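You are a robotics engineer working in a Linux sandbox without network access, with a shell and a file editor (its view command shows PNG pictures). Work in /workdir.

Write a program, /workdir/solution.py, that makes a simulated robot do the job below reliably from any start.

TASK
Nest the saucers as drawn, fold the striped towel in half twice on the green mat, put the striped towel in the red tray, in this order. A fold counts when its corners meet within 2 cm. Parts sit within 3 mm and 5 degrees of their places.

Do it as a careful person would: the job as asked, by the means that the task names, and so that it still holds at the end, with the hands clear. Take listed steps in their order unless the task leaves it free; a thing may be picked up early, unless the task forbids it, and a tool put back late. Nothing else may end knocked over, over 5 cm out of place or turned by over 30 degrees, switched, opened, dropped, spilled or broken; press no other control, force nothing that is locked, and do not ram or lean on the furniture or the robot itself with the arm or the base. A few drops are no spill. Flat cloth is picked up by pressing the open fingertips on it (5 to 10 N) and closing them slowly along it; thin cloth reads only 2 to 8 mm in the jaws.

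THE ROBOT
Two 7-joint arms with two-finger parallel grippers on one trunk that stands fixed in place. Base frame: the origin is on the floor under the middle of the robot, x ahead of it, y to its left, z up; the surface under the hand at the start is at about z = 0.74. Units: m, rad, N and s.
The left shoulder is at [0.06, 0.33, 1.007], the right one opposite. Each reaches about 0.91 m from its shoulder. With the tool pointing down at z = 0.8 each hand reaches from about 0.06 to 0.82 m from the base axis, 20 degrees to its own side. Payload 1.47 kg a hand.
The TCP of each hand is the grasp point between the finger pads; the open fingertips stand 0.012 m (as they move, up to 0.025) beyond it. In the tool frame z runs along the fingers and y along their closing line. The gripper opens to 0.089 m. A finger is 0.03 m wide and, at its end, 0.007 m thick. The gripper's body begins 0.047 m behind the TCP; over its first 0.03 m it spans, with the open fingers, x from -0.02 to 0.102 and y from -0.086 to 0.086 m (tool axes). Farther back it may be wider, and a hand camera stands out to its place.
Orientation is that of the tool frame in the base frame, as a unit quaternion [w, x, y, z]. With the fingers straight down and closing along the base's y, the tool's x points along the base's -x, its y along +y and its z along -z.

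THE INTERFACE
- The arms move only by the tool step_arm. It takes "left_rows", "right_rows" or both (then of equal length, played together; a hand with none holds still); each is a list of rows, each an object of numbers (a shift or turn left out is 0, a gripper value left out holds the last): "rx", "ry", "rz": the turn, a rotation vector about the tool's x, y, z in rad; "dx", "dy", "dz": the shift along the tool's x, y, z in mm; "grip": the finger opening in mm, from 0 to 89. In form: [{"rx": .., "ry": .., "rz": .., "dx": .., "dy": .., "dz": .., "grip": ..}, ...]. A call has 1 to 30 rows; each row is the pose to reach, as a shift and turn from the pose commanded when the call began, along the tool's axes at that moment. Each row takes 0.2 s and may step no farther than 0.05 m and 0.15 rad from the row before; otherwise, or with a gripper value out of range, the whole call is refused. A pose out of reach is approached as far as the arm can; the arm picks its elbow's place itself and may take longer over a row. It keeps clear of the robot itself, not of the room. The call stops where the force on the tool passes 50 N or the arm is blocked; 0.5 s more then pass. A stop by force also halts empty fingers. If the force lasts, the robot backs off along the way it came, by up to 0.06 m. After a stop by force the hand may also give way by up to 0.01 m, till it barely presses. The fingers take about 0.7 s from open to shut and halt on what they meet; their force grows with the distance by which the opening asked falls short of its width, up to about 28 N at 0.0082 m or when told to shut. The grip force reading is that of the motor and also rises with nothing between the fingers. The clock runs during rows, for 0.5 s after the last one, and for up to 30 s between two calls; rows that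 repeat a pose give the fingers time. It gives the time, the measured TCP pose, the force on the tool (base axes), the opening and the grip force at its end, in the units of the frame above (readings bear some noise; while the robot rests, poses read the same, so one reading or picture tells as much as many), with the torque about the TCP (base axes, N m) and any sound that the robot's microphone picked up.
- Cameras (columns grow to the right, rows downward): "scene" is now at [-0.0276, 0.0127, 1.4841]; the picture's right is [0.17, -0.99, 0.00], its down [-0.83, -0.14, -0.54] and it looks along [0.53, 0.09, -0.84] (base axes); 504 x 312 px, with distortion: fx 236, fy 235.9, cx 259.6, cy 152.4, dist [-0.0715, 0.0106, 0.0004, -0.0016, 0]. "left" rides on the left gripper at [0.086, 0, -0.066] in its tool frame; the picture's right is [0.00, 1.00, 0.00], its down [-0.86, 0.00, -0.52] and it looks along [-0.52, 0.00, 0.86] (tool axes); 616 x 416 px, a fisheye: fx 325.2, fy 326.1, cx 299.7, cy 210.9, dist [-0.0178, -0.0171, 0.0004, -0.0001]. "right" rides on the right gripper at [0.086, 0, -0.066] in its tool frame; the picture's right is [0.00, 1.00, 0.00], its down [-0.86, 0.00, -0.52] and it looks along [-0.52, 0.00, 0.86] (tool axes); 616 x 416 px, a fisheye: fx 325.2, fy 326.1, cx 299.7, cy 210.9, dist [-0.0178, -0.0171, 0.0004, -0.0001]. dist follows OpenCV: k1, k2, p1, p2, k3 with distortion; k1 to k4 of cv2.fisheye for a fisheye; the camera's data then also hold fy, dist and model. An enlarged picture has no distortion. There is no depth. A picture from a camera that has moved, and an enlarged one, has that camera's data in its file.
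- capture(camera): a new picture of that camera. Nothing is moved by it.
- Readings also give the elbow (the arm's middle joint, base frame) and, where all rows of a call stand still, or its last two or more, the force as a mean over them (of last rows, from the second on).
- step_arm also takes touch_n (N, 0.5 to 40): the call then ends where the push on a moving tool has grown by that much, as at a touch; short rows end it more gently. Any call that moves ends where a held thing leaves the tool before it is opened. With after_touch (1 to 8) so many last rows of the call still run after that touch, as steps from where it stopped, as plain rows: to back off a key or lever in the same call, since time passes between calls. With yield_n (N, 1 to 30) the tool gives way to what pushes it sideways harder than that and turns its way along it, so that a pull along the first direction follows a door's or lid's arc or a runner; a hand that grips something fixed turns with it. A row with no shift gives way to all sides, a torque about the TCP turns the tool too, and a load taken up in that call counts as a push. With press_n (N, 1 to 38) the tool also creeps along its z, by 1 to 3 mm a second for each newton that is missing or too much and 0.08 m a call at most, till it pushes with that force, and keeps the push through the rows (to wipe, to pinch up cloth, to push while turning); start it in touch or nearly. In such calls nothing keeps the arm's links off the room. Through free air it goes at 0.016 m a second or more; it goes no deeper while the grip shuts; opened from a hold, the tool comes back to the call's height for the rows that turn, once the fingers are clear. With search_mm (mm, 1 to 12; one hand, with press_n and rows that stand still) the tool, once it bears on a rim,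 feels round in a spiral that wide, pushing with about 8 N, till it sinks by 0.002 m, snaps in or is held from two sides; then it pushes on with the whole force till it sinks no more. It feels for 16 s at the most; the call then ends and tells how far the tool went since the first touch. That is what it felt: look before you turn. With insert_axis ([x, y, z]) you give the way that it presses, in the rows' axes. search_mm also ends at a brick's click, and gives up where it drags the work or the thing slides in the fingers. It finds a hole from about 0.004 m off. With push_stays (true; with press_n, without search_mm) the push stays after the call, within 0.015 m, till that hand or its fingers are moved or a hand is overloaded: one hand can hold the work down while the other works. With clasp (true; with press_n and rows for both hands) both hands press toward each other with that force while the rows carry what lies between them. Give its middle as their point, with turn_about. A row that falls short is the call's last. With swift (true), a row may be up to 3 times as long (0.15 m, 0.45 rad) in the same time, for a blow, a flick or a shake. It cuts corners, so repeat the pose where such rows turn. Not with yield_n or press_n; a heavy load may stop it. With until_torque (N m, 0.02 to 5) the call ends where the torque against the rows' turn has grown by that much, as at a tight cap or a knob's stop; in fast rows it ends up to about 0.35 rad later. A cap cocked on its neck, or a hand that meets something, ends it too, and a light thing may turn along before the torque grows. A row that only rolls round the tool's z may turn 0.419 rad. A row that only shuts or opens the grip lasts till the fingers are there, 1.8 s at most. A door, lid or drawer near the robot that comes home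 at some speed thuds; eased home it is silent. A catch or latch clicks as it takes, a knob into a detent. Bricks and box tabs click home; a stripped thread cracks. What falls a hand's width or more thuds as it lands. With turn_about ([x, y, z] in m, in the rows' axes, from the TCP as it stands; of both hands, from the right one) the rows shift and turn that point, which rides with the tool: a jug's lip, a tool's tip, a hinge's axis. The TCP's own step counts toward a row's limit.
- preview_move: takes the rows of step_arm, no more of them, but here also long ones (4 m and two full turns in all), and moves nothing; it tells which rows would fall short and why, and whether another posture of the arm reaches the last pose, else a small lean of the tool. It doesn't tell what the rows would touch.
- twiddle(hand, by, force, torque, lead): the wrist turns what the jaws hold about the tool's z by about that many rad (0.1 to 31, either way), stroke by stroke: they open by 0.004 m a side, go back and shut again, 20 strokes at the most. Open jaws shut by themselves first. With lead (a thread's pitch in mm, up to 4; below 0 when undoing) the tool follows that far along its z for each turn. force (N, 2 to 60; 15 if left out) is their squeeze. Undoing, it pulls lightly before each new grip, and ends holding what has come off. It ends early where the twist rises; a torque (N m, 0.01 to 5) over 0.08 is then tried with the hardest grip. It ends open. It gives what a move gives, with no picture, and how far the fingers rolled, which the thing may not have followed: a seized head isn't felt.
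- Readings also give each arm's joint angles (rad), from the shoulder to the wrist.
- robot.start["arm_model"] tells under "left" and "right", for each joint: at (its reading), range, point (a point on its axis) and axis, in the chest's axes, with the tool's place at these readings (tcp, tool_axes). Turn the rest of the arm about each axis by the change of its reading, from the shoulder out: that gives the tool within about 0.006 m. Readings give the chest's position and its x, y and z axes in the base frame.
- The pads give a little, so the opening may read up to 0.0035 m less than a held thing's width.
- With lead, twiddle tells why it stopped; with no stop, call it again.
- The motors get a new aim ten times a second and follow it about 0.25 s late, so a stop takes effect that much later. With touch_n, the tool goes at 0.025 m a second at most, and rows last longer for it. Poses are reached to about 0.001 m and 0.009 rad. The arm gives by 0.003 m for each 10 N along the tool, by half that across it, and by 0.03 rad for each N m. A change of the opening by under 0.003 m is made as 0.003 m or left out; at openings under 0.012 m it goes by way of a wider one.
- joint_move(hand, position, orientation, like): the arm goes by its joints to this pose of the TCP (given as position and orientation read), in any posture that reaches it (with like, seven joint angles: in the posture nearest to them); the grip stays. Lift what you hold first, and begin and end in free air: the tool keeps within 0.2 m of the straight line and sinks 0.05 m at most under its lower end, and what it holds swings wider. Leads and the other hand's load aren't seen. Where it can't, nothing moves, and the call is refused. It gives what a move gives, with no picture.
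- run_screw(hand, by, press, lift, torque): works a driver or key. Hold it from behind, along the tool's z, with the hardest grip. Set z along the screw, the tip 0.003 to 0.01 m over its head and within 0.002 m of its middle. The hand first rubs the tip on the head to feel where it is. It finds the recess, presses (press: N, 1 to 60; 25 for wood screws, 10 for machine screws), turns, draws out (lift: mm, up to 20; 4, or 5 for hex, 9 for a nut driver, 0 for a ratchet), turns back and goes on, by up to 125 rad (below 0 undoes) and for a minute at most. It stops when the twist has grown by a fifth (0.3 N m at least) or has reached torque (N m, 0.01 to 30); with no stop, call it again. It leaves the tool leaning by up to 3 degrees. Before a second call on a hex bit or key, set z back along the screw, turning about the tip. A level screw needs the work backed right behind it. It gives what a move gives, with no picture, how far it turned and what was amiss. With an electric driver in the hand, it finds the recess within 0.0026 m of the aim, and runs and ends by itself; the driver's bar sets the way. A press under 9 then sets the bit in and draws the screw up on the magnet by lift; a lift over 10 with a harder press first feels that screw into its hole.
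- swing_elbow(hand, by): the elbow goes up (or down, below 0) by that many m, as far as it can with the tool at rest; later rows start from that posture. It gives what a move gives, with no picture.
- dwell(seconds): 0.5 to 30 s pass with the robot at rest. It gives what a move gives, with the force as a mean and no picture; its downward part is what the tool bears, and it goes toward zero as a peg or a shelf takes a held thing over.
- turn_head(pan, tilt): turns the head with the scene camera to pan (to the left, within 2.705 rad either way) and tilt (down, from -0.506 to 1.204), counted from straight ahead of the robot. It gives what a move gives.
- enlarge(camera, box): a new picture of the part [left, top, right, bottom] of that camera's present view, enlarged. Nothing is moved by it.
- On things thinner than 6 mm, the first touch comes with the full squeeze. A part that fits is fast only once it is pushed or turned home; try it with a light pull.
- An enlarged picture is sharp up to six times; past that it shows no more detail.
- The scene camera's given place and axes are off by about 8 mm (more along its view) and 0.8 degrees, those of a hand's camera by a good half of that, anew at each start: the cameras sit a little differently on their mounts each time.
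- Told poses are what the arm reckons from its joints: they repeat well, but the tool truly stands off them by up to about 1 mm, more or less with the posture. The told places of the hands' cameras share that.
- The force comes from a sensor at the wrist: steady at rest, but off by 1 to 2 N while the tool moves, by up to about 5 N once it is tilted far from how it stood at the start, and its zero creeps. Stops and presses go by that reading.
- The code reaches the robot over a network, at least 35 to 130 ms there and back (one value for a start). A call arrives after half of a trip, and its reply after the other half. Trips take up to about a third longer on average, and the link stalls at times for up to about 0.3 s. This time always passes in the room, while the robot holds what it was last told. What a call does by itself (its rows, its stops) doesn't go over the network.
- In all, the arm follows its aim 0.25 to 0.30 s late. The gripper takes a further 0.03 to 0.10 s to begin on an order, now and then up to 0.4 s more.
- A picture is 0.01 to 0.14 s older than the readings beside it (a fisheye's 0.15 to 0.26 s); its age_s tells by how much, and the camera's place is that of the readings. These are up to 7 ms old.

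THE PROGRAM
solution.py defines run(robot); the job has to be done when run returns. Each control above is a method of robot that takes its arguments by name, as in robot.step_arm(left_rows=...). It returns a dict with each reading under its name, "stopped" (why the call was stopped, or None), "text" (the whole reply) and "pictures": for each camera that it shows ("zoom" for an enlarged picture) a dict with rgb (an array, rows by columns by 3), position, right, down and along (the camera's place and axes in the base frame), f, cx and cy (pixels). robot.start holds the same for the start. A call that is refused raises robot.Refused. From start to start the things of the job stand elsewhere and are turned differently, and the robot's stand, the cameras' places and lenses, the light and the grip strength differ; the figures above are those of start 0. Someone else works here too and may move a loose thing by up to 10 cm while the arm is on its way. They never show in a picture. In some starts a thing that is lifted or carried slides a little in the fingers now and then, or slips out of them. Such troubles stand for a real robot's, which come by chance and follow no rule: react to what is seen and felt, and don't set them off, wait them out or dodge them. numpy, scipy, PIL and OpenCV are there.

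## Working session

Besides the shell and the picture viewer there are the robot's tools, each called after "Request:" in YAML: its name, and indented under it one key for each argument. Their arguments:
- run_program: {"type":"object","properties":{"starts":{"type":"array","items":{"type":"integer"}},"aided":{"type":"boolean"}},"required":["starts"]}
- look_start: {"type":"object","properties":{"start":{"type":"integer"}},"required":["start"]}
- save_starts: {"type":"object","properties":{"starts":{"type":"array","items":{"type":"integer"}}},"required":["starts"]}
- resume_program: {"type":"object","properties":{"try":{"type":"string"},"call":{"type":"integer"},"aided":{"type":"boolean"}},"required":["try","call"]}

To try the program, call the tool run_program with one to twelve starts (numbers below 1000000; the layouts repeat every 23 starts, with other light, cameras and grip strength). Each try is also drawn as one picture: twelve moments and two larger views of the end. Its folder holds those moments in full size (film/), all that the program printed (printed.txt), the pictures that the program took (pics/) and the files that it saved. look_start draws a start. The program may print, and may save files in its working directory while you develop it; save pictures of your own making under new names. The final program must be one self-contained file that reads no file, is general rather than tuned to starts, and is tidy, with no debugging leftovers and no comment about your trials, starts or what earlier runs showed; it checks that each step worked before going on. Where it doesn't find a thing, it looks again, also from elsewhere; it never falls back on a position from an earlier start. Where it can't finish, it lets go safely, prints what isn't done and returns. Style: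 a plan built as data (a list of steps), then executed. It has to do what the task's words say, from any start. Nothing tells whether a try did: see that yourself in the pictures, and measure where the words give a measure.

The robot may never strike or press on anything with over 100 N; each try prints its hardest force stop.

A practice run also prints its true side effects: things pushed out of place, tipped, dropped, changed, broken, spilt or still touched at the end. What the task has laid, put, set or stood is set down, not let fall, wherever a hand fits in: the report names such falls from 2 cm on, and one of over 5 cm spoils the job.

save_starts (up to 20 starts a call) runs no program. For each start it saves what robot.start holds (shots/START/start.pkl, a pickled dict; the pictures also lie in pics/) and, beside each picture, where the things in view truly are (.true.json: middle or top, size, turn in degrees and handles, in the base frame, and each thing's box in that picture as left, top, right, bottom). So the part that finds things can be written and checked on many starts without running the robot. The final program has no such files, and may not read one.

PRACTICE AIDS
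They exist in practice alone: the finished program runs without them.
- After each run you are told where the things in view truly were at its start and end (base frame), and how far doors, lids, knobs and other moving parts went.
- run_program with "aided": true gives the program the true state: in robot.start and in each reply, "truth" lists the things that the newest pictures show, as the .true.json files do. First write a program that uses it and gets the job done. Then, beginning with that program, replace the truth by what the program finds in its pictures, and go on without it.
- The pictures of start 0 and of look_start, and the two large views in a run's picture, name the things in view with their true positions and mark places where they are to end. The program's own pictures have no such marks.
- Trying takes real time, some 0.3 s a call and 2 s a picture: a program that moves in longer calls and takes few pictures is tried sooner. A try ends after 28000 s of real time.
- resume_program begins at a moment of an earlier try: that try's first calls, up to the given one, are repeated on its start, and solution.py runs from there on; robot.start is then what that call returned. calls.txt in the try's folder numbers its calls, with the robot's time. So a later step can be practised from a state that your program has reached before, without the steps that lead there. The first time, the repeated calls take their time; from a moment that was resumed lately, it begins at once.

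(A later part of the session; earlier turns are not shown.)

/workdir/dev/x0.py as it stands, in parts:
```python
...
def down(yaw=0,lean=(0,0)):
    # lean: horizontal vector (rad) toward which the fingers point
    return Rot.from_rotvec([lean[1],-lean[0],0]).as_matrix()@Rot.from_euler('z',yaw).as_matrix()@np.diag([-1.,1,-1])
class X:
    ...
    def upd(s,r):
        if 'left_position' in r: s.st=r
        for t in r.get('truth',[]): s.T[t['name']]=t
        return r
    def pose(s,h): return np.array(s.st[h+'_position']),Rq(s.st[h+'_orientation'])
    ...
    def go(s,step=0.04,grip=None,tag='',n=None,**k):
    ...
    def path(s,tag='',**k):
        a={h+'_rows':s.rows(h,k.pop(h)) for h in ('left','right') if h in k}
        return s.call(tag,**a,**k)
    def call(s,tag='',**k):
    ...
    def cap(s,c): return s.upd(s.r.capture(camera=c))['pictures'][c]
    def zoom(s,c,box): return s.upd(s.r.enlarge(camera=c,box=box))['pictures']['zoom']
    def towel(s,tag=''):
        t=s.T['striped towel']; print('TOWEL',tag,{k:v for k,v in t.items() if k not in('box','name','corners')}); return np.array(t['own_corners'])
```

Request:
run_program:
  starts: [0]
  aided: true

```text
start 0: the program ran to its end; ended at 57 s after 36 calls; force stops 0; side effects: none; picture: runs/004_start0/film.png
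truly, at the start (base frame, m): blue mixing saucer middle [0.33, -0.353, 0.755], turned -90.0 degrees; green mixing saucer middle [0.511, -0.228, 0.755], turned 159.0 degrees; yellow mixing saucer middle [0.411, -0.187, 0.752], turned 33.0 degrees; orange mixing saucer middle [0.51, -0.415, 0.753], turned 113.0 degrees; red mixing saucer middle [0.425, -0.304, 0.755], turned 93.0 degrees; saucer lid middle [0.313, -0.211, 0.76], turned 103.0 degrees; striped towel middle [0.398, 0.346, 0.742], its own corners [[0.582, 0.52, 0.745], [0.302, 0.575, 0.715], [0.216, 0.176, 0.722], [0.503, 0.114, 0.744]], 100% lying open; green mat top [0.475, 0.05, 0.74], turned -90.0 degrees; linen tray top [0.675, 0.425, 0.744], turned -90.0 degrees; red tray middle [0.675, 0.425, 0.752], turned -90.0 degrees; saucer board middle [0.475, -0.305, 0.743], turned -90.0 degrees; saucer stand middle [0.605, -0.257, 0.753], turned -90.0 degrees
truly, at the end (base frame, m): blue mixing saucer middle [0.33, -0.353, 0.755], turned -90.0 degrees; green mixing saucer middle [0.511, -0.228, 0.755], turned 159.0 degrees; yellow mixing saucer middle [0.411, -0.187, 0.752], turned 33.0 degrees; orange mixing saucer middle [0.51, -0.415, 0.753], turned 113.0 degrees; red mixing saucer middle [0.425, -0.304, 0.755], turned 93.0 degrees; saucer lid middle [0.313, -0.211, 0.76], turned 103.0 degrees; striped towel middle [0.426, 0.19, 0.742], its own corners [[0.64, 0.333, 0.766], [0.369, 0.443, 0.741], [0.217, 0.05, 0.734], [0.497, -0.043, 0.742]], 100% lying open; green mat top [0.475, 0.05, 0.74], turned -90.0 degrees; linen tray top [0.675, 0.425, 0.744], turned -90.0 degrees; saucer stand middle [0.605, -0.257, 0.753], turned -90.0 degrees; saucer board middle [0.475, -0.305, 0.743], turned -90.0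 degrees; red tray middle [0.675, 0.425, 0.752], turned -90.0 degrees
ar along as the tool got
    # stopped in row 6 (right hand): the force on the tool changed by as much as was asked; the commanded pose now lies on the row's line, as far along as the tool got
29.2  right [0.4752, -0.07, 0.7718] F [0.0, -0.3, -0.2] op 0.0 22.0 
31.0 touch 0 right [0.4751, -0.0702, 0.7642] F [0.0, -0.1, 0.6] op 0.0 22.7 stopped in row 6 (right hand): the force on the tool changed by as much as was asked; the commanded pose now lies on the row's line, as far along as the tool got
    # stopped in row 6 (right hand): the force on the tool changed by as much as was asked; the commanded pose now lies on the row's line, as far along as the tool got
32.3  right [0.4743, -0.0709, 0.8498] F [-0.1, -0.3, 0.0] op 0.0496 0.0 
TOWEL  {'centre': [0.398, 0.346, 0.742], 'top_z': 0.772, 'own_corners': [[0.582, 0.52, 0.745], [0.302, 0.575, 0.715], [0.216, 0.176, 0.722], [0.503, 0.114, 0.744]], 'lies_open': 1.0}
34.2  right [0.4819, 0.1549, 0.8004] F [0.7, -0.2, 0.2] op 0.0496 0.0 
37.9 touch right [0.4812, 0.1559, 0.7646] F [-0.3, 0.2, 0.8] op 0.0496 0.0 stopped in row 14 (right hand): the force on the tool changed by as much as was asked; the commanded pose now lies on the row's line, as far along as the tool got
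    # stopped in row 14 (right hand): the force on the tool changed by as much as was asked; the commanded pose now lies on the row's line, as far along as the tool got
39.3 press right [0.4812, 0.156, 0.7641] F [-1.5, -1.5, 7.0] op 0.0503 1.5 
48.1 close right [0.4824, 0.155, 0.7663] F [-0.9, -2.0, 7.2] op 0.0027 4.9 
49.8 lift right [0.4796, 0.1547, 0.8157] F [0.0, -0.4, 0.4] op 0.0027 4.2 
TOWEL  {'centre': [0.402, 0.335, 0.749], 'top_z': 0.805, 'own_corners': [[0.587, 0.503, 0.745], [0.31, 0.574, 0.731], [0.222, 0.163, 0.738], [0.505, 0.139, 0.777]], 'lies_open': 0.95}
52.5 drag right [0.4812, 0.0047, 0.8001] F [0.4, 0.3, 0.7] op 0.0027 4.3 
TOWEL  {'centre': [0.426, 0.196, 0.746], 'top_z': 0.789, 'own_corners': [[0.639, 0.339, 0.762], [0.367, 0.447, 0.741], [0.223, 0.05, 0.741], [0.507, -0.011, 0.761]], 'lies_open': 0.97}
53.8 down right [0.4805, -0.005, 0.7696] F [0.4, 0.1, 0.5] op 0.0027 4.4 
55.3 open right [0.4803, -0.006, 0.7695] F [0.3, -0.1, 0.2] op 0.0396 0.2 
57.0 up right [0.4812, -0.0055, 0.8506] F [0.3, -0.4, 0.5] op 0.0396 0.1 
TOWEL  {'centre': [0.426, 0.19, 0.742], 'top_z': 0.771, 'own_corners': [[0.64, 0.333, 0.766], [0.369, 0.443, 0.741], [0.217, 0.05, 0.734], [0.497, -0.043, 0.742]], 'lies_open': 1.0}
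real 78.65726375579834
```

```bash
cd /workdir; d=$(ls -d runs/* | tail -1); echo $d; cat $d/printed.txt; ls $d/pics/*.png
```

```text
runs/004_start0
2.2  left [0.3493, 0.4498, 0.9998] F [0.0, 0.3, -0.2] op 0.0887 0.0 
2.2  right [0.475, -0.0704, 0.7995] F [0.1, -0.2, 0.2] op 0.0887 0.1 
3.7  right [0.4754, -0.0693, 0.7724] F [0.2, 0.0, 0.1] op 0.0887 0.0 
6.8 touch 89 right [0.4751, -0.0706, 0.7522] F [0.1, -0.4, 0.6] op 0.0887 0.0 stopped in row 12 (right hand): the force on the tool changed by as much as was asked; the commanded pose now lies on the row's line, as far along as the tool got
    # stopped in row 12 (right hand): the force on the tool changed by as much as was asked; the commanded pose now lies on the row's line, as far along as the tool got
8.2  right [0.4749, -0.0695, 0.7716] F [-0.1, -0.2, 0.0] op 0.0748 0.0 
10.9 touch 75 right [0.4753, -0.07, 0.7572] F [0.2, 0.0, 0.5] op 0.0748 0.3 stopped in row 10 (right hand): the force on the tool changed by as much as was asked; the commanded pose now lies on the row's line, as far along as the tool got
    # stopped in row 10 (right hand): the force on the tool changed by as much as was asked; the commanded pose now lies on the row's line, as far along as the tool got
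12.3  right [0.4747, -0.0705, 0.7719] F [-0.2, 0.1, 0.1] op 0.06 0.0 
14.6 touch 60 right [0.4746, -0.0696, 0.7611] F [0.0, 0.1, 0.7] op 0.06 0.2 stopped in row 8 (right hand): the force on the tool changed by as much as was asked; the commanded pose now lies on the row's line, as far along as the tool got
    # stopped in row 8 (right hand): the force on the tool changed by as much as was asked; the commanded pose now lies on the row's line, as far along as the tool got
16.1  right [0.4749, -0.0697, 0.7717] F [0.3, -0.3, -0.3] op 0.0449 0.1 
18.0 touch 45 right [0.4746, -0.07, 0.7635] F [0.2, -0.1, 0.5] op 0.0449 0.2 stopped in row 6 (right hand): the force on the tool changed by as much as was asked; the commanded pose now lies on the row's line, as far along as the tool got
    # stopped in row 6 (right hand): the force on the tool changed by as much as was asked; the commanded pose now lies on the row's line, as far along as the tool got
19.5  right [0.4758, -0.0705, 0.772] F [0.0, -0.2, 0.3] op 0.0299 0.1 
21.3 touch 30 right [0.4755, -0.0699, 0.7649] F [0.3, -0.2, 0.7] op 0.0296 0.1 stopped in row 6 (right hand): the force on the tool changed by as much as was asked; the commanded pose now lies on the row's line, as far along as the tool got
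    # stopped in row 6 (right hand): the force on the tool changed by as much as was asked; the commanded pose now lies on the row's line, as far along as the tool got
22.8  right [0.4748, -0.0698, 0.7719] F [-0.1, 0.0, 0.2] op 0.0148 0.0 
24.5 touch 15 right [0.4748, -0.0701, 0.7653] F [0.1, -0.2, 0.8] op 0.0148 0.0 stopped in row 5 (right hand): the force on the tool changed by as much as was asked; the commanded pose now lies on the row's line, as far along as the tool got
    # stopped in row 5 (right hand): the force on the tool changed by as much as was asked; the commanded pose now lies on the row's line, as far along as the tool got
26.0  right [0.4747, -0.07, 0.7721] F [0.1, -0.3, -0.1] op 0.0056 0.0 
27.8 touch 6 right [0.4751, -0.0701, 0.7649] F [0.0, -0.2, 0.8] op 0.0056 0.1 stopped in row 6 (right hand): the force on the tool changed by as much as was asked; the commanded pose now lies on the row's line, as far along as the tool got
    # stopped in row 6 (right hand): the force on the tool changed by as much as was asked; the commanded pose now lies on the row's line, as far along as the tool got
29.2  right [0.4752, -0.07, 0.7718] F [0.0, -0.3, -0.2] op 0.0 22.0 
31.0 touch 0 right [0.4751, -0.0702, 0.7642] F [0.0, -0.1, 0.6] op 0.0 22.7 stopped in row 6 (right hand): the force on the tool changed by as much as was asked; the commanded pose now lies on the row's line, as far along as the tool got
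    # stopped in row 6 (right hand): the force on the tool changed by as much as was asked; the commanded pose now lies on the row's line, as far along as the tool got
32.3  right [0.4743, -0.0709, 0.8498] F [-0.1, -0.3, 0.0] op 0.0496 0.0 
TOWEL  {'centre': [0.398, 0.346, 0.742], 'top_z': 0.772, 'own_corners': [[0.582, 0.52, 0.745], [0.302, 0.575, 0.715], [0.216, 0.176, 0.722], [0.503, 0.114, 0.744]], 'lies_open': 1.0}
34.2  right [0.4819, 0.1549, 0.8004] F [0.7, -0.2, 0.2] op 0.0496 0.0 
37.9 touch right [0.4812, 0.1559, 0.7646] F [-0.3, 0.2, 0.8] op 0.0496 0.0 stopped in row 14 (right hand): the force on the tool changed by as much as was asked; the commanded pose now lies on the row's line, as far along as the tool got
    # stopped in row 14 (right hand): the force on the tool changed by as much as was asked; the commanded pose now lies on the row's line, as far along as the tool got
39.3 press right [0.4812, 0.156, 0.7641] F [-1.5, -1.5, 7.0] op 0.0503 1.5 
48.1 close right [0.4824, 0.155, 0.7663] F [-0.9, -2.0, 7.2] op 0.0027 4.9 
49.8 lift right [0.4796, 0.1547, 0.8157] F [0.0, -0.4, 0.4] op 0.0027 4.2 
TOWEL  {'centre': [0.402, 0.335, 0.749], 'top_z': 0.805, 'own_corners': [[0.587, 0.503, 0.745], [0.31, 0.574, 0.731], [0.222, 0.163, 0.738], [0.505, 0.139, 0.777]], 'lies_open': 0.95}
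52.5 drag right [0.4812, 0.0047, 0.8001] F [0.4, 0.3, 0.7] op 0.0027 4.3 
TOWEL  {'centre': [0.426, 0.196, 0.746], 'top_z': 0.789, 'own_corners': [[0.639, 0.339, 0.762], [0.367, 0.447, 0.741], [0.223, 0.05, 0.741], [0.507, -0.011, 0.761]], 'lies_open': 0.97}
53.8 down right [0.4805, -0.005, 0.7696] F [0.4, 0.1, 0.5] op 0.0027 4.4 
55.3 open right [0.4803, -0.006, 0.7695] F [0.3, -0.1, 0.2] op 0.0396 0.2 
57.0 up right [0.4812, -0.0055, 0.8506] F [0.3, -0.4, 0.5] op 0.0396 0.1 
TOWEL  {'centre': [0.426, 0.19, 0.742], 'top_z': 0.771, 'own_corners': [[0.64, 0.333, 0.766], [0.369, 0.443, 0.741], [0.217, 0.05, 0.734], [0.497, -0.043, 0.742]], 'lies_open': 1.0}
real 78.65726375579834
runs/004_start0/pics/000_left.png
runs/004_start0/pics/000_right.png
runs/004_start0/pics/000_scene.png
runs/004_start0/pics/025_right.png
runs/004_start0/pics/029_right.png
runs/004_start0/pics/032_right.png
runs/004_start0/pics/034_right.png
runs/004_start0/pics/035_scene.png
runs/004_start0/pics/037_right.png
runs/004_start0/pics/038_scene.png
runs/004_start0/pics/042_right.png
runs/004_start0/pics/043_scene.png
```

```bash
cd /workdir; cat > mont.py <<'E'
import sys, glob, cv2, numpy as np, os
# usage: mont.py out cols width files...
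out,cols,w=sys.argv[1],int(sys.argv[2]),int(sys.argv[3]); fs=sys.argv[4:]
h=int(w*0.675); ims=[]
for f in fs:
    im=cv2.imread(f); s=min(w/im.shape[1],h/im.shape[0])
    im=cv2.resize(im,(int(im.shape[1]*s),int(im.shape[0]*s)),interpolation=cv2.INTER_AREA if s<1 else cv2.INTER_CUBIC)
    o=np.zeros((h,w,3),np.uint8); o[:im.shape[0],:im.shape[1]]=im
    lab=os.path.basename(f)[:-4]
    if len({x.split('/')[1] for x in fs if '/' in x})>1: lab=f.split('/')[1]+' '+lab
    cv2.putText(o,lab,(4,16),0,0.5,(0,255,255),1); ims.append(o)
while len(ims)%cols: ims.append(np.zeros_like(ims[0]))
cv2.imwrite(out,np.vstack([np.hstack(ims[i:i+cols]) for i in range(0,len(ims),cols)]))
E
python3 mont.py v_a.png 3 560 $(ls runs/004_start0/pics/*.png | tail -9)
```

```text
(no output)
```

View /workdir/v_a.png

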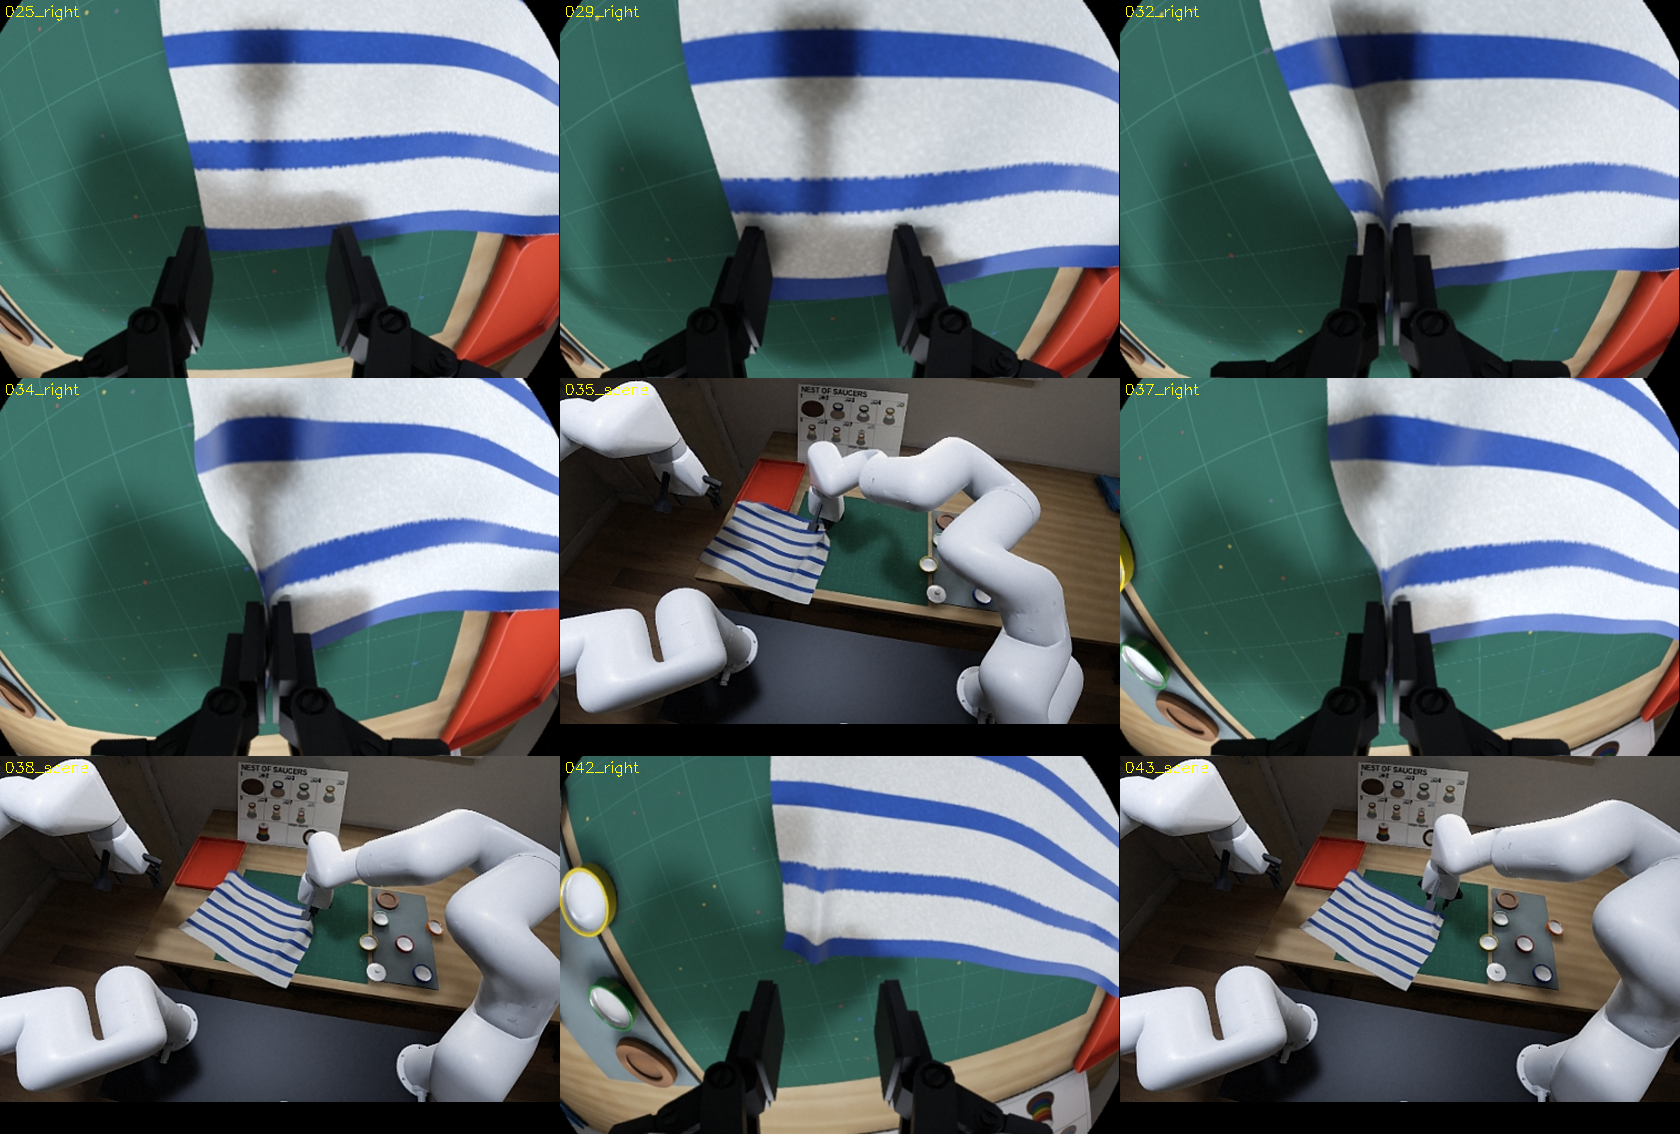

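```bash
cd /workdir; cat >> dev/x0.py <<'E'
def tip(g): return float(np.interp(g,[0,6,15,30,45,60,75,89],[.0242,.0249,.0253,.0249,.0235,.0211,.0172,.0122]))
def unit(v):
    v=np.array(v,float); v[2]=0; return v/np.linalg.norm(v)
def yaw_for(h,close,pref):
    a=np.arctan2(close[1],close[0])-np.pi/2
    return a+np.pi*np.round((pref-a)/np.pi)
def pinch(x,G,g=45,zc=0.742,force=7,n=8,pics=True):
    x.go(**{h:([p[0],p[1],0.82],R) for h,(p,R) in G.items()},grip=g)
    x.go(**{h:([p[0],p[1],zc+tip(g)+0.003],R) for h,(p,R) in G.items()},step=0.015)
    x.call('press',**{h+'_rows':[{}]*5 for h in G},press_n=force)
    if pics:
        for h in G: x.cap(h)
    x.call('close',**{h+'_rows':[{'grip':float(k)} for k in np.linspace(g,0,n+1)[1:]]+[{}]*2 for h in G},press_n=force)
    if pics:
        for h in G: x.cap(h)
def clear(x):
    x.go(left=([0.35,0.5,1.0],down(0)),right=([0.35,-0.5,1.0],down(0)))
def look(x,tag):
    x.zoom('scene',[110,60,390,250]); return x.towel(tag)
E
cat > dev/e2.py <<'E'
def run(robot):
    x=X(robot)
    mx,my,_=x.T['green mat']['top']
    clear(x); x.upd(robot.turn_head(pan=0.1,tilt=0.95))
    c=look(x,'start')
    far,near=c[3],c[2]
    e=unit(far-near); u=np.array([-e[1],e[0],0])
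    p=(far+near)/2+0.035*u
    yaw=yaw_for('right',u,0)
    pinch(x,{'right':(p,down(yaw))},pics=False)
    x.go(right=([p[0],p[1],0.785],down(yaw)),step=0.02,tag='lift')
    x.go(right=([mx,my-0.21+0.035,0.78],down(0)),step=0.02,tag='drag')
    x.go(right=([mx,my-0.21+0.035,0.77],down(0)),step=0.02,tag='down')
    x.call('open',right_rows=[{'grip':45}]*2)
    x.go(right=([mx,my-0.21+0.035,0.88],down(0)),tag='up')
    clear(x)
    c=look(x,'dragged')
    # first fold: near -> far
    FL,NL,NR,FR=c
    u=unit(FL+NL-FR-NR); e=np.array([u[1],-u[0],0])
    ins=0.008; side=0.025
    G={'left':(NL+ins*e-side*u,down(yaw_for('left',e,np.pi/2))),'right':(NR+ins*e+side*u,down(yaw_for('right',e,-np.pi/2)))}
    pinch(x,G)
    E={'left':FL-0.02*e-side*u,'right':FR-0.02*e+side*u}
    def arc(ts):
        out={}
        for h in G:
            a,b=G[h][0],E[h]; L=np.linalg.norm((b-a)[:2]); pts=[]
            for t in ts:
                q=a+(b-a)*(1-np.cos(t*np.pi))/2; q[2]=0.775+0.38*L*np.sin(t*np.pi)
                pts.append((q,G[h][1]))
            out[h]=pts
        return out
    x.path('arc1',**arc(np.linspace(0,0.5,13)[1:]))
    x.cap('left');x.cap('right');look(x,'mid')
    x.path('arc2',**arc(np.linspace(0.5,1,13)[1:]))
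    x.cap('left');x.cap('right');look(x,'end')
    x.call('open',left_rows=[{'grip':30}]*2,right_rows=[{'grip':30}]*2)
    x.cap('left');x.cap('right')
    x.go(**{h:(x.pose(h)[0]+[0.02,0,0.1],None) for h in G},step=0.02)
    x.cap('left');x.cap('right')
    clear(x); look(x,'fold1')
E
cat dev/x0.py dev/e2.py > solution.py; cat > last.sh <<'E'
d=$(ls -d runs/* | tail -1); echo $d; cut -c1-260 $d/printed.txt; ls $d/pics/*.png | wc -l
E
```

```text
(no output)
```

Request:
run_program:
  starts: [9]
  aided: true

```text
start 9: the program ran to its end; ended at 52 s after 38 calls; force stops 0; side effects: none; picture: runs/005_start9/film.png
truly, at the start (base frame, m): blue mixing saucer middle [0.3, -0.492, 0.755], turned 109.0 degrees; green mixing saucer middle [0.508, -0.407, 0.755], turned -90.0 degrees; yellow mixing saucer middle [0.422, -0.375, 0.755], turned -93.0 degrees; orange mixing saucer middle [0.5, -0.564, 0.753], turned -112.0 degrees; red mixing saucer middle [0.419, -0.503, 0.755], turned -90.0 degrees; saucer lid middle [0.329, -0.388, 0.76], turned 105.0 degrees; striped towel middle [0.38, 0.195, 0.739], its own corners [[0.461, 0.433, 0.708], [0.231, 0.356, 0.677], [0.301, -0.047, 0.742], [0.586, 0.045, 0.744]], 99% lying open; green mat top [0.475, -0.1, 0.74], turned -90.0 degrees; linen tray top [0.675, 0.275, 0.744], turned -90.0 degrees; saucer board middle [0.475, -0.455, 0.743], turned -90.0 degrees; saucer stand middle [0.605, -0.407, 0.753], turned -90.0 degrees
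truly, at the end (base frame, m): blue mixing saucer middle [0.3, -0.492, 0.755], turned 109.0 degrees; green mixing saucer middle [0.508, -0.407, 0.755], turned -90.0 degrees; yellow mixing saucer middle [0.422, -0.375, 0.755], turned -93.0 degrees; orange mixing saucer middle [0.5, -0.564, 0.753], turned -112.0 degrees; red mixing saucer middle [0.419, -0.503, 0.755], turned -90.0 degrees; saucer lid middle [0.329, -0.388, 0.76], turned 105.0 degrees; striped towel middle [0.53, -0.109, 0.744], its own corners [[0.543, 0.115, 0.741], [0.533, 0.101, 0.747], [0.594, -0.307, 0.751], [0.612, -0.302, 0.741]], 47% lying open; green mat top [0.475, -0.1, 0.74], turned -90.0 degrees; linen tray top [0.675, 0.275, 0.744], turned -90.0 degrees; saucer board middle [0.475, -0.455, 0.743], turned -90.0 degrees; saucer stand middle [0.605, -0.407, 0.753], turned -90.0 degrees
0.4, -0.3] op 0.0019 25.0 
20.6 down right [0.4747, -0.276, 0.7692] F [-0.3, -0.1, -0.2] op 0.0019 24.8 
22.1 open right [0.4748, -0.276, 0.7693] F [0.0, -0.2, -0.2] op 0.0444 0.0 
23.3 up right [0.4748, -0.2747, 0.8809] F [0.1, -0.1, -0.2] op 0.0444 0.0 
25.6  left [0.3501, 0.4997, 1.0005] F [0.2, -0.3, -0.2] op 0.0888 0.1 
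25.6  right [0.3504, -0.4997, 1.0007] F [-0.2, -0.1, 0.0] op 0.0444 0.1 
TOWEL dragged {'centre': [0.45, -0.124, 0.741], 'top_z': 0.751, 'own_corners': [[0.567, 0.113, 0.741], [0.272, 0.065, 0.741], [0.341, -0.352, 0.742], [0.626, -0.305, 0.743]], 'lies_open': 1.0}
29.5  left [0.282, 0.0428, 0.8172] F [-0.2, -0.3, -0.1] op 0.0449 0.1 
29.5  right [0.3449, -0.3262, 0.8195] F [-0.1, -0.2, -0.3] op 0.0444 0.0 
31.0  left [0.2841, 0.0421, 0.7689] F [-0.1, -0.5, -0.7] op 0.0449 0.1 
31.0  right [0.3448, -0.3269, 0.7676] F [0.0, 0.0, -0.4] op 0.0444 0.0 
32.7 press left [0.2854, 0.0415, 0.7645] F [0.1, 1.6, 5.8] op 0.0456 1.4 
32.7 press right [0.3475, -0.3256, 0.7635] F [0.1, 0.4, 5.8] op 0.0451 1.4 
37.3 close left [0.2861, 0.0406, 0.7665] F [1.8, -0.6, 5.7] op 0.0024 27.9 
37.3 close right [0.3474, -0.3258, 0.7659] F [0.2, 0.0, 4.1] op 0.0024 27.8 
40.6 arc1 left [0.4163, 0.0647, 0.8743] F [0.2, -0.9, -0.1] op 0.0024 27.8 
40.6 arc1 right [0.4719, -0.3055, 0.8711] F [-0.1, -0.2, -0.3] op 0.0024 27.7 
TOWEL mid {'centre': [0.471, -0.118, 0.773], 'top_z': 0.863, 'own_corners': [[0.543, 0.115, 0.741], [0.412, 0.087, 0.849], [0.475, -0.328, 0.85], [0.612, -0.303, 0.744]], 'lies_open': 0.57}
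44.0 arc2 left [0.5498, 0.0838, 0.7748] F [0.1, -0.3, 0.2] op 0.0024 27.8 
44.0 arc2 right [0.6026, -0.2826, 0.7742] F [0.2, -0.4, -0.2] op 0.0024 28.0 
TOWEL end {'centre': [0.53, -0.108, 0.744], 'top_z': 0.765, 'own_corners': [[0.543, 0.115, 0.741], [0.546, 0.106, 0.749], [0.606, -0.306, 0.754], [0.612, -0.302, 0.741]], 'lies_open': 0.47}
45.8 open left [0.55, 0.0843, 0.7748] F [0.4, 0.0, 0.2] op 0.0295 0.0 
45.8 open right [0.6023, -0.2826, 0.7747] F [0.1, -0.4, -0.2] op 0.0295 0.1 
48.0  left [0.5704, 0.0848, 0.8739] F [-0.1, -0.3, -0.5] op 0.0295 0.0 
48.0  right [0.623, -0.2821, 0.875] F [0.0, -0.2, -0.3] op 0.0295 0.1 
52.0  left [0.3509, 0.4999, 1.0009] F [0.2, 0.0, -0.3] op 0.0295 0.1 
52.0  right [0.3494, -0.5007, 1.0001] F [-0.1, -0.2, -0.3] op 0.0295 0.0 
TOWEL fold1 {'centre': [0.53, -0.109, 0.744], 'top_z': 0.763, 'own_corners': [[0.543, 0.115, 0.741], [0.533, 0.101, 0.747], [0.594, -0.307, 0.751], [0.612, -0.302, 0.741]], 'lies_open': 0.47}
```

```bash
cd /workdir; d=$(ls -d runs/* | tail -1); echo $d; grep -E "TOWEL|#|close" $d/printed.txt | cut -c1-250;  python3 mont.py v_a.png 4 480 $(ls $d/pics/*.png | tail -n +4)
```

```text
runs/005_start9
TOWEL start {'centre': [0.38, 0.195, 0.739], 'top_z': 0.744, 'own_corners': [[0.461, 0.433, 0.708], [0.231, 0.356, 0.677], [0.301, -0.047, 0.742], [0.586, 0.045, 0.744]], 'lies_open': 0.99}
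14.8 close right [0.4338, 0.0337, 0.7658] F [-0.2, -0.8, 6.9] op 0.0019 24.4 
TOWEL dragged {'centre': [0.45, -0.124, 0.741], 'top_z': 0.751, 'own_corners': [[0.567, 0.113, 0.741], [0.272, 0.065, 0.741], [0.341, -0.352, 0.742], [0.626, -0.305, 0.743]], 'lies_open': 1.0}
37.3 close left [0.2861, 0.0406, 0.7665] F [1.8, -0.6, 5.7] op 0.0024 27.9 
37.3 close right [0.3474, -0.3258, 0.7659] F [0.2, 0.0, 4.1] op 0.0024 27.8 
TOWEL mid {'centre': [0.471, -0.118, 0.773], 'top_z': 0.863, 'own_corners': [[0.543, 0.115, 0.741], [0.412, 0.087, 0.849], [0.475, -0.328, 0.85], [0.612, -0.303, 0.744]], 'lies_open': 0.57}
TOWEL end {'centre': [0.53, -0.108, 0.744], 'top_z': 0.765, 'own_corners': [[0.543, 0.115, 0.741], [0.546, 0.106, 0.749], [0.606, -0.306, 0.754], [0.612, -0.302, 0.741]], 'lies_open': 0.47}
TOWEL fold1 {'centre': [0.53, -0.109, 0.744], 'top_z': 0.763, 'own_corners': [[0.543, 0.115, 0.741], [0.533, 0.101, 0.747], [0.594, -0.307, 0.751], [0.612, -0.302, 0.741]], 'lies_open': 0.47}
```

View /workdir/v_a.png

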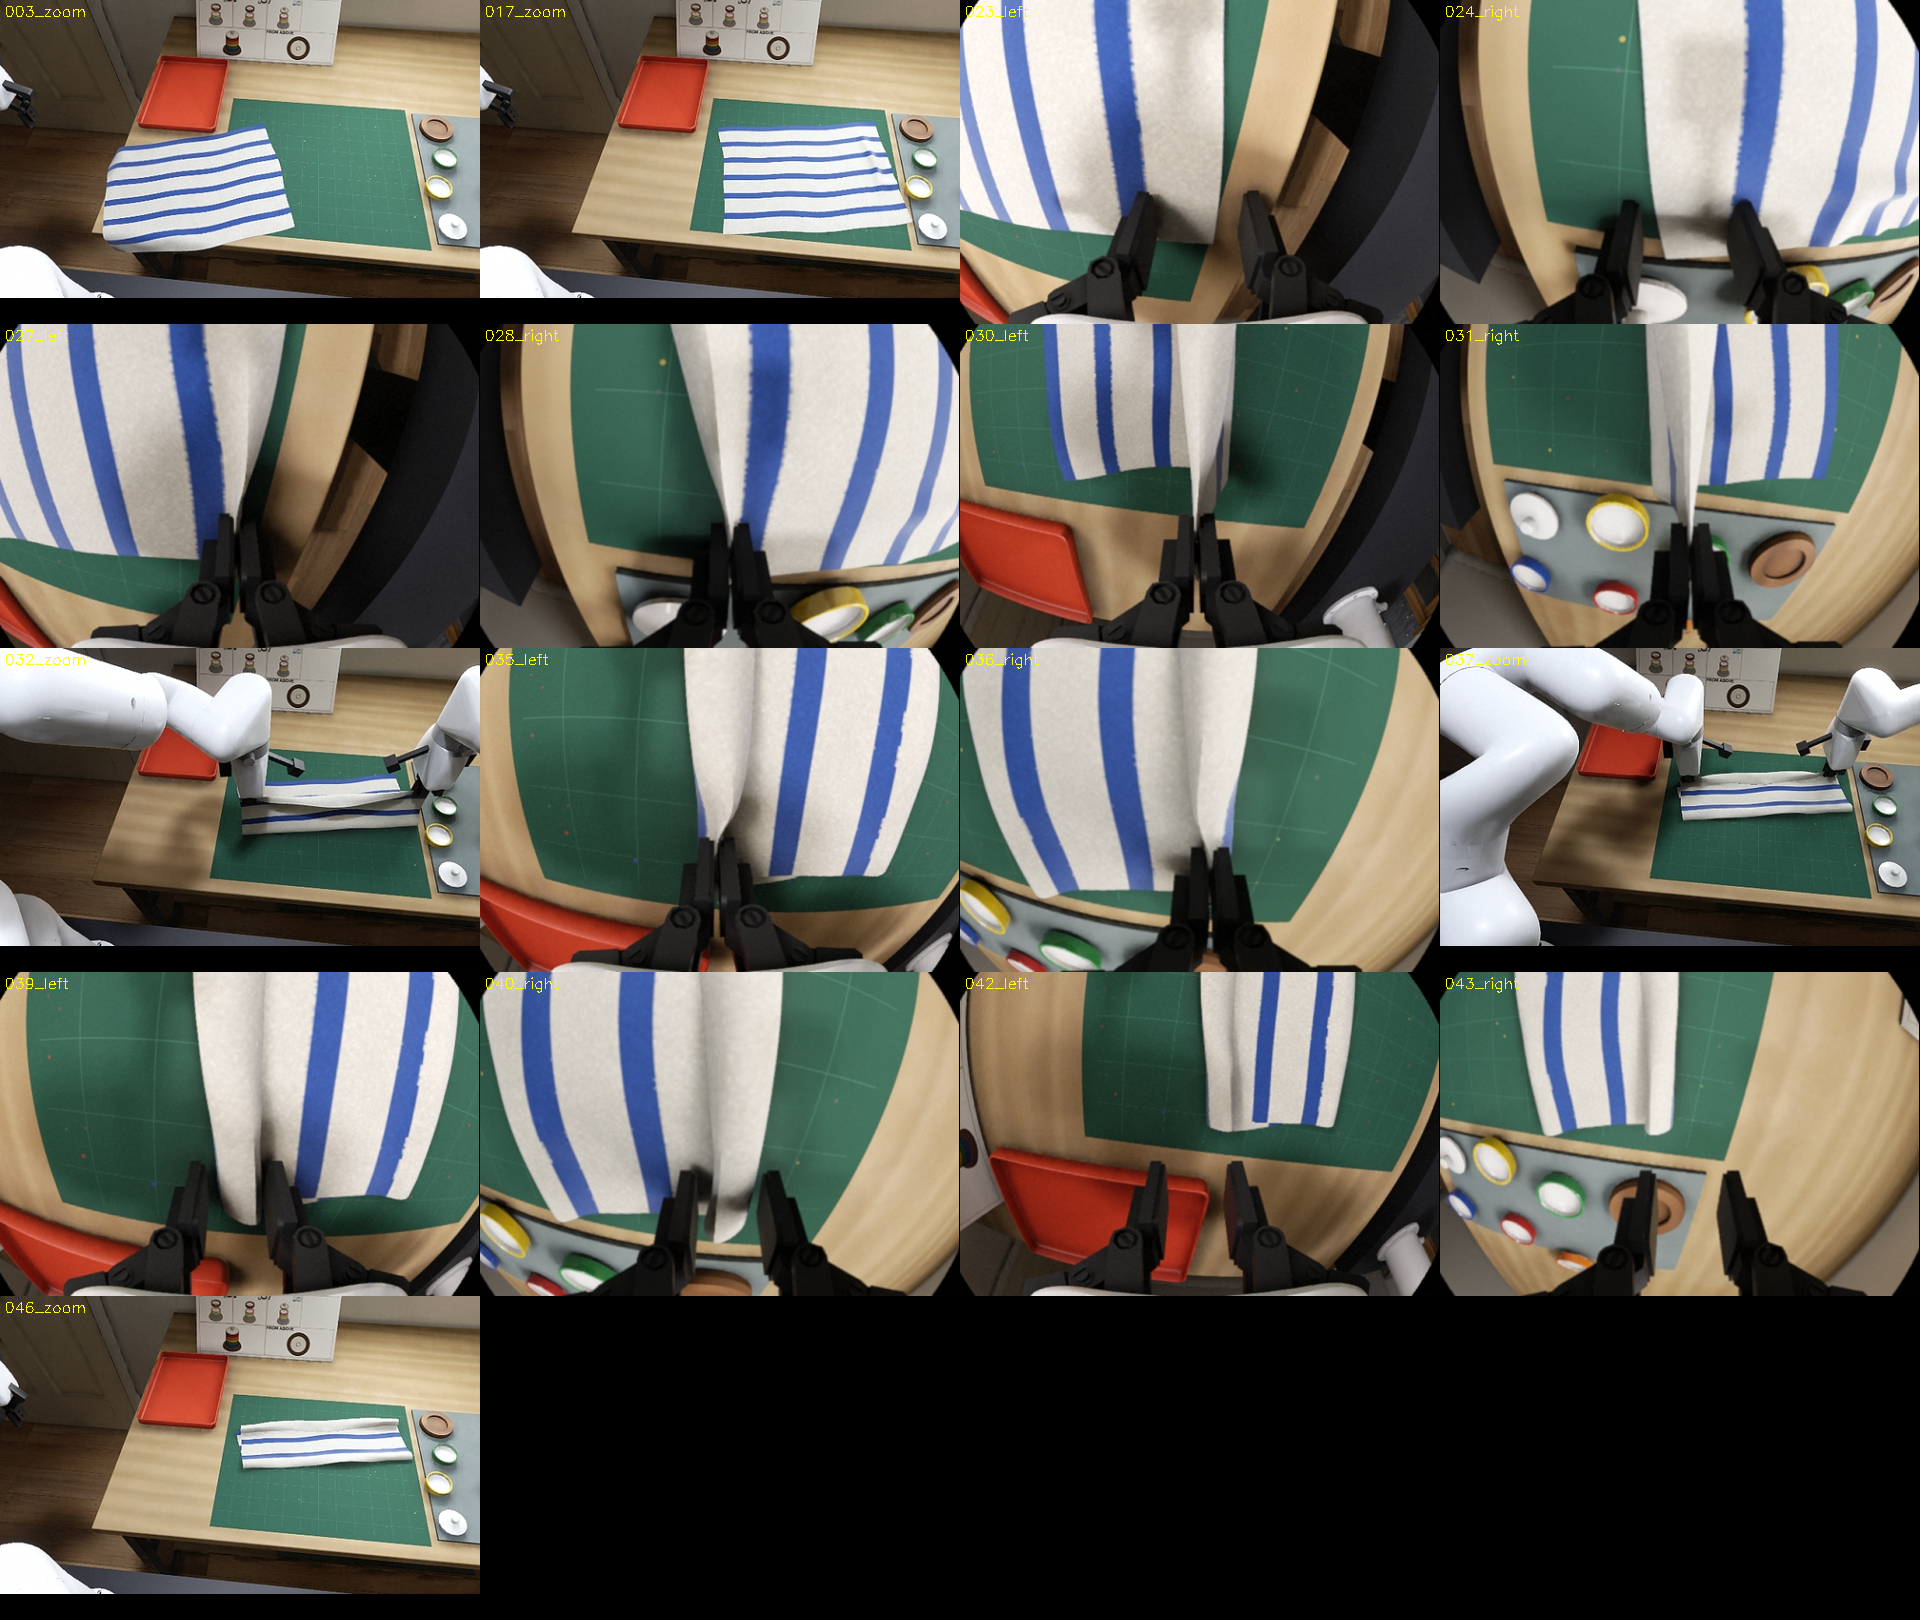

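```bash
cd /workdir; cat runs/005_start9/calls.txt | sed -n 12,18p; cat >> dev/x0.py <<'E'
import builtins
_LOG=open('log.txt','w')
def print(*a): builtins.print(*a,file=_LOG,flush=True)
def arcpath(G,E,ts,hgt,zend=0.775,rot=None):
    out={}
    for h in G:
        a,b=G[h][0],E[h]; pts=[]
        for t in ts:
            q=a+(b-a)*t; q[2]=0.768+(zend-0.768)*t+hgt*np.sin(t*np.pi)**0.8
            R=G[h][1]
            if rot is not None: R=Rot.from_rotvec(np.array(rot)*t).as_matrix()@R
            pts.append((q,R))
        out[h]=pts
    return out
E
cat > dev/e3.py <<'E'
def run(robot):
    x=X(robot)
    c=look(x,'dragged')
    FL,NL,NR,FR=c
    u=unit(FL+NL-FR-NR); e=np.array([u[1],-u[0],0])
    if V==1:
        g=30; G={'left':(NL-0.02*u,down(yaw_for('left',e,np.pi/2))),'right':(NR+0.02*u,down(yaw_for('right',e,-np.pi/2)))}
        E={'left':FL-0.01*e-0.02*u,'right':FR-0.01*e+0.02*u}
    if V==2:
        g=30; G={'left':(NL+0.012*e-0.028*u,down(yaw_for('left',u,0))),'right':(NR+0.012*e+0.028*u,down(yaw_for('right',u,0)))}
        E={'left':FL-0.012*e-0.028*u,'right':FR-0.012*e+0.028*u}
    if V==3:
        g=40; dl=unit(e-u); dr=unit(e+u)
        G={'left':(NL+0.015*dl,down(yaw_for('left',dl,np.pi/4))),'right':(NR+0.015*dr,down(yaw_for('right',dr,-np.pi/4)))}
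        E={'left':FL-0.015*e-0.015*u,'right':FR-0.015*e+0.015*u}
    pinch(x,G,g=g,pics=False,n=6)
    x.cap('left')
    x.path('arc1',**arcpath(G,E,np.linspace(0,0.5,13)[1:],0.09))
    x.cap('left');look(x,'mid')
    x.path('arc2',**arcpath(G,E,np.linspace(0.5,1,13)[1:],0.09))
    x.cap('left');look(x,'end')
    x.call('open',left_rows=[{'grip':30}]*2,right_rows=[{'grip':30}]*2)
    x.go(**{h:(x.pose(h)[0]+[0.02,0,0.06],None) for h in G},step=0.02)
    x.cap('left');x.cap('right')
    clear(x); look(x,'fold1')
E
(cat dev/x0.py; echo V=1; cat dev/e3.py) > solution.py
cat > show.sh <<'E'
d=$(ls -d runs/* | tail -${1:-1} | head -1); echo $d; grep -E "TOWEL|#|close|NOTE" $d/log.txt | cut -c1-250
E
```

```text
12 23.3 s step_arm
13 25.6 s step_arm
14 25.7 s enlarge
15 29.5 s step_arm
16 31.0 s step_arm
17 32.7 s step_arm
18 32.9 s capture
```

Request:
resume_program:
  try: "005_start9"
  call: 15
  aided: true

```text
start 9: the program crashed; ended at 39 s after 10 calls; force stops 0; side effects: none; picture: runs/006_start9/film.png
truly, at the start (base frame, m): blue mixing saucer middle [0.3, -0.492, 0.755], turned 109.0 degrees; green mixing saucer middle [0.508, -0.407, 0.755], turned -90.0 degrees; yellow mixing saucer middle [0.422, -0.375, 0.755], turned -93.0 degrees; orange mixing saucer middle [0.5, -0.564, 0.753], turned -112.0 degrees; red mixing saucer middle [0.419, -0.503, 0.755], turned -90.0 degrees; saucer lid middle [0.329, -0.388, 0.76], turned 105.0 degrees; striped towel middle [0.38, 0.195, 0.739], its own corners [[0.461, 0.433, 0.708], [0.231, 0.356, 0.677], [0.301, -0.047, 0.742], [0.586, 0.045, 0.744]], 99% lying open; green mat top [0.475, -0.1, 0.74], turned -90.0 degrees; linen tray top [0.675, 0.275, 0.744], turned -90.0 degrees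; saucer board middle [0.475, -0.455, 0.743], turned -90.0 degrees; saucer stand middle [0.605, -0.407, 0.753], turned -90.0 degrees
truly, at the end (base frame, m): blue mixing saucer middle [0.3, -0.492, 0.755], turned 109.0 degrees; green mixing saucer middle [0.508, -0.407, 0.755], turned -90.0 degrees; yellow mixing saucer middle [0.422, -0.375, 0.755], turned -93.0 degrees; red mixing saucer middle [0.419, -0.503, 0.755], turned -90.0 degrees; saucer lid middle [0.329, -0.388, 0.76], turned 105.0 degrees; striped towel middle [0.445, -0.124, 0.741], its own corners [[0.558, 0.116, 0.741], [0.264, 0.059, 0.741], [0.337, -0.353, 0.742], [0.629, -0.301, 0.744]], 100% lying open; green mat top [0.475, -0.1, 0.74], turned -90.0 degrees; linen tray top [0.675, 0.275, 0.744], turned -90.0 degrees; saucer board middle [0.475, -0.455, 0.743], turned -90.0 degrees; saucer stand middle [0.605, -0.407, 0.753], turned -90.0 degrees; red tray middle [0.675, 0.275, 0.752], turned -90.0 degrees
Traceback (most recent call last):
  File "solution.py", line 107, in run
    x.path('arc2',**arcpath(G,E,np.linspace(0.5,1,13)[1:],0.09))
    ~~~~~~^^^^^^^^^^^^^^^^^^^^^^^^^^^^^^^^^^^^^^^^^^^^^^^^^^^^^^
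  File "solution.py", line 40, in path
    return s.call(tag,**a,**k)
           ~~~~~~^^^^^^^^^^^^^
  File "solution.py", line 42, in call
    r=s.upd(s.r.step_arm(**k))
            ~~~~~~~~~~~~^^^^^
Refused: row 1 steps farther than a row can; nothing moved
```

```bash
cd /workdir; sh show.sh; (cat dev/x0.py; echo V=2; cat dev/e3.py) > solution.py
```

```text
runs/006_start9
TOWEL dragged {'centre': [0.45, -0.124, 0.741], 'top_z': 0.751, 'own_corners': [[0.567, 0.113, 0.741], [0.272, 0.065, 0.741], [0.341, -0.352, 0.742], [0.626, -0.305, 0.743]], 'lies_open': 1.0}
37.0 close left [0.277, 0.044, 0.7661] F [1.5, 0.5, 7.9] op 0.0 22.9 
37.0 close right [0.3394, -0.3325, 0.7656] F [0.5, 0.0, 5.9] op 0.0 22.7 
    # stopped in row 3 (right hand): the held thing left the tool; the commanded pose is now the measured one
TOWEL mid {'centre': [0.445, -0.124, 0.741], 'top_z': 0.747, 'own_corners': [[0.558, 0.116, 0.741], [0.264, 0.059, 0.741], [0.337, -0.353, 0.742], [0.629, -0.301, 0.744]], 'lies_open': 1.0}
```

Request:
resume_program:
  try: "005_start9"
  call: 15
  aided: true

```text
start 9: the program ran to its end; ended at 54 s after 18 calls; force stops 0; side effects: none; picture: runs/007_start9/film.png
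truly, at the start (base frame, m): blue mixing saucer middle [0.3, -0.492, 0.755], turned 109.0 degrees; green mixing saucer middle [0.508, -0.407, 0.755], turned -90.0 degrees; yellow mixing saucer middle [0.422, -0.375, 0.755], turned -93.0 degrees; orange mixing saucer middle [0.5, -0.564, 0.753], turned -112.0 degrees; red mixing saucer middle [0.419, -0.503, 0.755], turned -90.0 degrees; saucer lid middle [0.329, -0.388, 0.76], turned 105.0 degrees; striped towel middle [0.38, 0.195, 0.739], its own corners [[0.461, 0.433, 0.708], [0.231, 0.356, 0.677], [0.301, -0.047, 0.742], [0.586, 0.045, 0.744]], 99% lying open; green mat top [0.475, -0.1, 0.74], turned -90.0 degrees; linen tray top [0.675, 0.275, 0.744], turned -90.0 degrees; saucer board middle [0.475, -0.455, 0.743], turned -90.0 degrees; saucer stand middle [0.605, -0.407, 0.753], turned -90.0 degrees
truly, at the end (base frame, m): blue mixing saucer middle [0.3, -0.492, 0.755], turned 109.0 degrees; green mixing saucer middle [0.508, -0.407, 0.755], turned -90.0 degrees; yellow mixing saucer middle [0.422, -0.375, 0.755], turned -93.0 degrees; orange mixing saucer middle [0.5, -0.564, 0.753], turned -112.0 degrees; red mixing saucer middle [0.419, -0.503, 0.755], turned -90.0 degrees; saucer lid middle [0.329, -0.388, 0.76], turned 105.0 degrees; striped towel middle [0.449, -0.124, 0.741], its own corners [[0.567, 0.113, 0.741], [0.275, 0.063, 0.741], [0.341, -0.347, 0.742], [0.627, -0.305, 0.743]], 100% lying open; green mat top [0.475, -0.1, 0.74], turned -90.0 degrees; linen tray top [0.675, 0.275, 0.744], turned -90.0 degrees; saucer board middle [0.475, -0.455, 0.743], turned -90.0 degrees; saucer stand middle [0.605, -0.407, 0.753], turned -90.0 degrees
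```

```bash
cd /workdir; sh show.sh; (cat dev/x0.py; echo V=3; cat dev/e3.py) > solution.py
```

```text
runs/007_start9
TOWEL dragged {'centre': [0.45, -0.124, 0.741], 'top_z': 0.751, 'own_corners': [[0.567, 0.113, 0.741], [0.272, 0.065, 0.741], [0.341, -0.352, 0.742], [0.626, -0.305, 0.743]], 'lies_open': 1.0}
39.7 close left [0.2887, 0.0389, 0.7663] F [0.2, 0.6, 6.3] op 0.0 22.7 
39.7 close right [0.3498, -0.3228, 0.7657] F [-0.9, -1.4, 7.5] op 0.0 22.7 
TOWEL mid {'centre': [0.449, -0.124, 0.741], 'top_z': 0.75, 'own_corners': [[0.567, 0.113, 0.741], [0.275, 0.063, 0.741], [0.341, -0.347, 0.742], [0.627, -0.305, 0.743]], 'lies_open': 1.0}
TOWEL end {'centre': [0.449, -0.124, 0.741], 'top_z': 0.75, 'own_corners': [[0.567, 0.113, 0.741], [0.275, 0.063, 0.741], [0.341, -0.347, 0.742], [0.627, -0.305, 0.743]], 'lies_open': 1.0}
TOWEL fold1 {'centre': [0.449, -0.124, 0.741], 'top_z': 0.75, 'own_corners': [[0.567, 0.113, 0.741], [0.275, 0.063, 0.741], [0.341, -0.347, 0.742], [0.627, -0.305, 0.743]], 'lies_open': 1.0}
```

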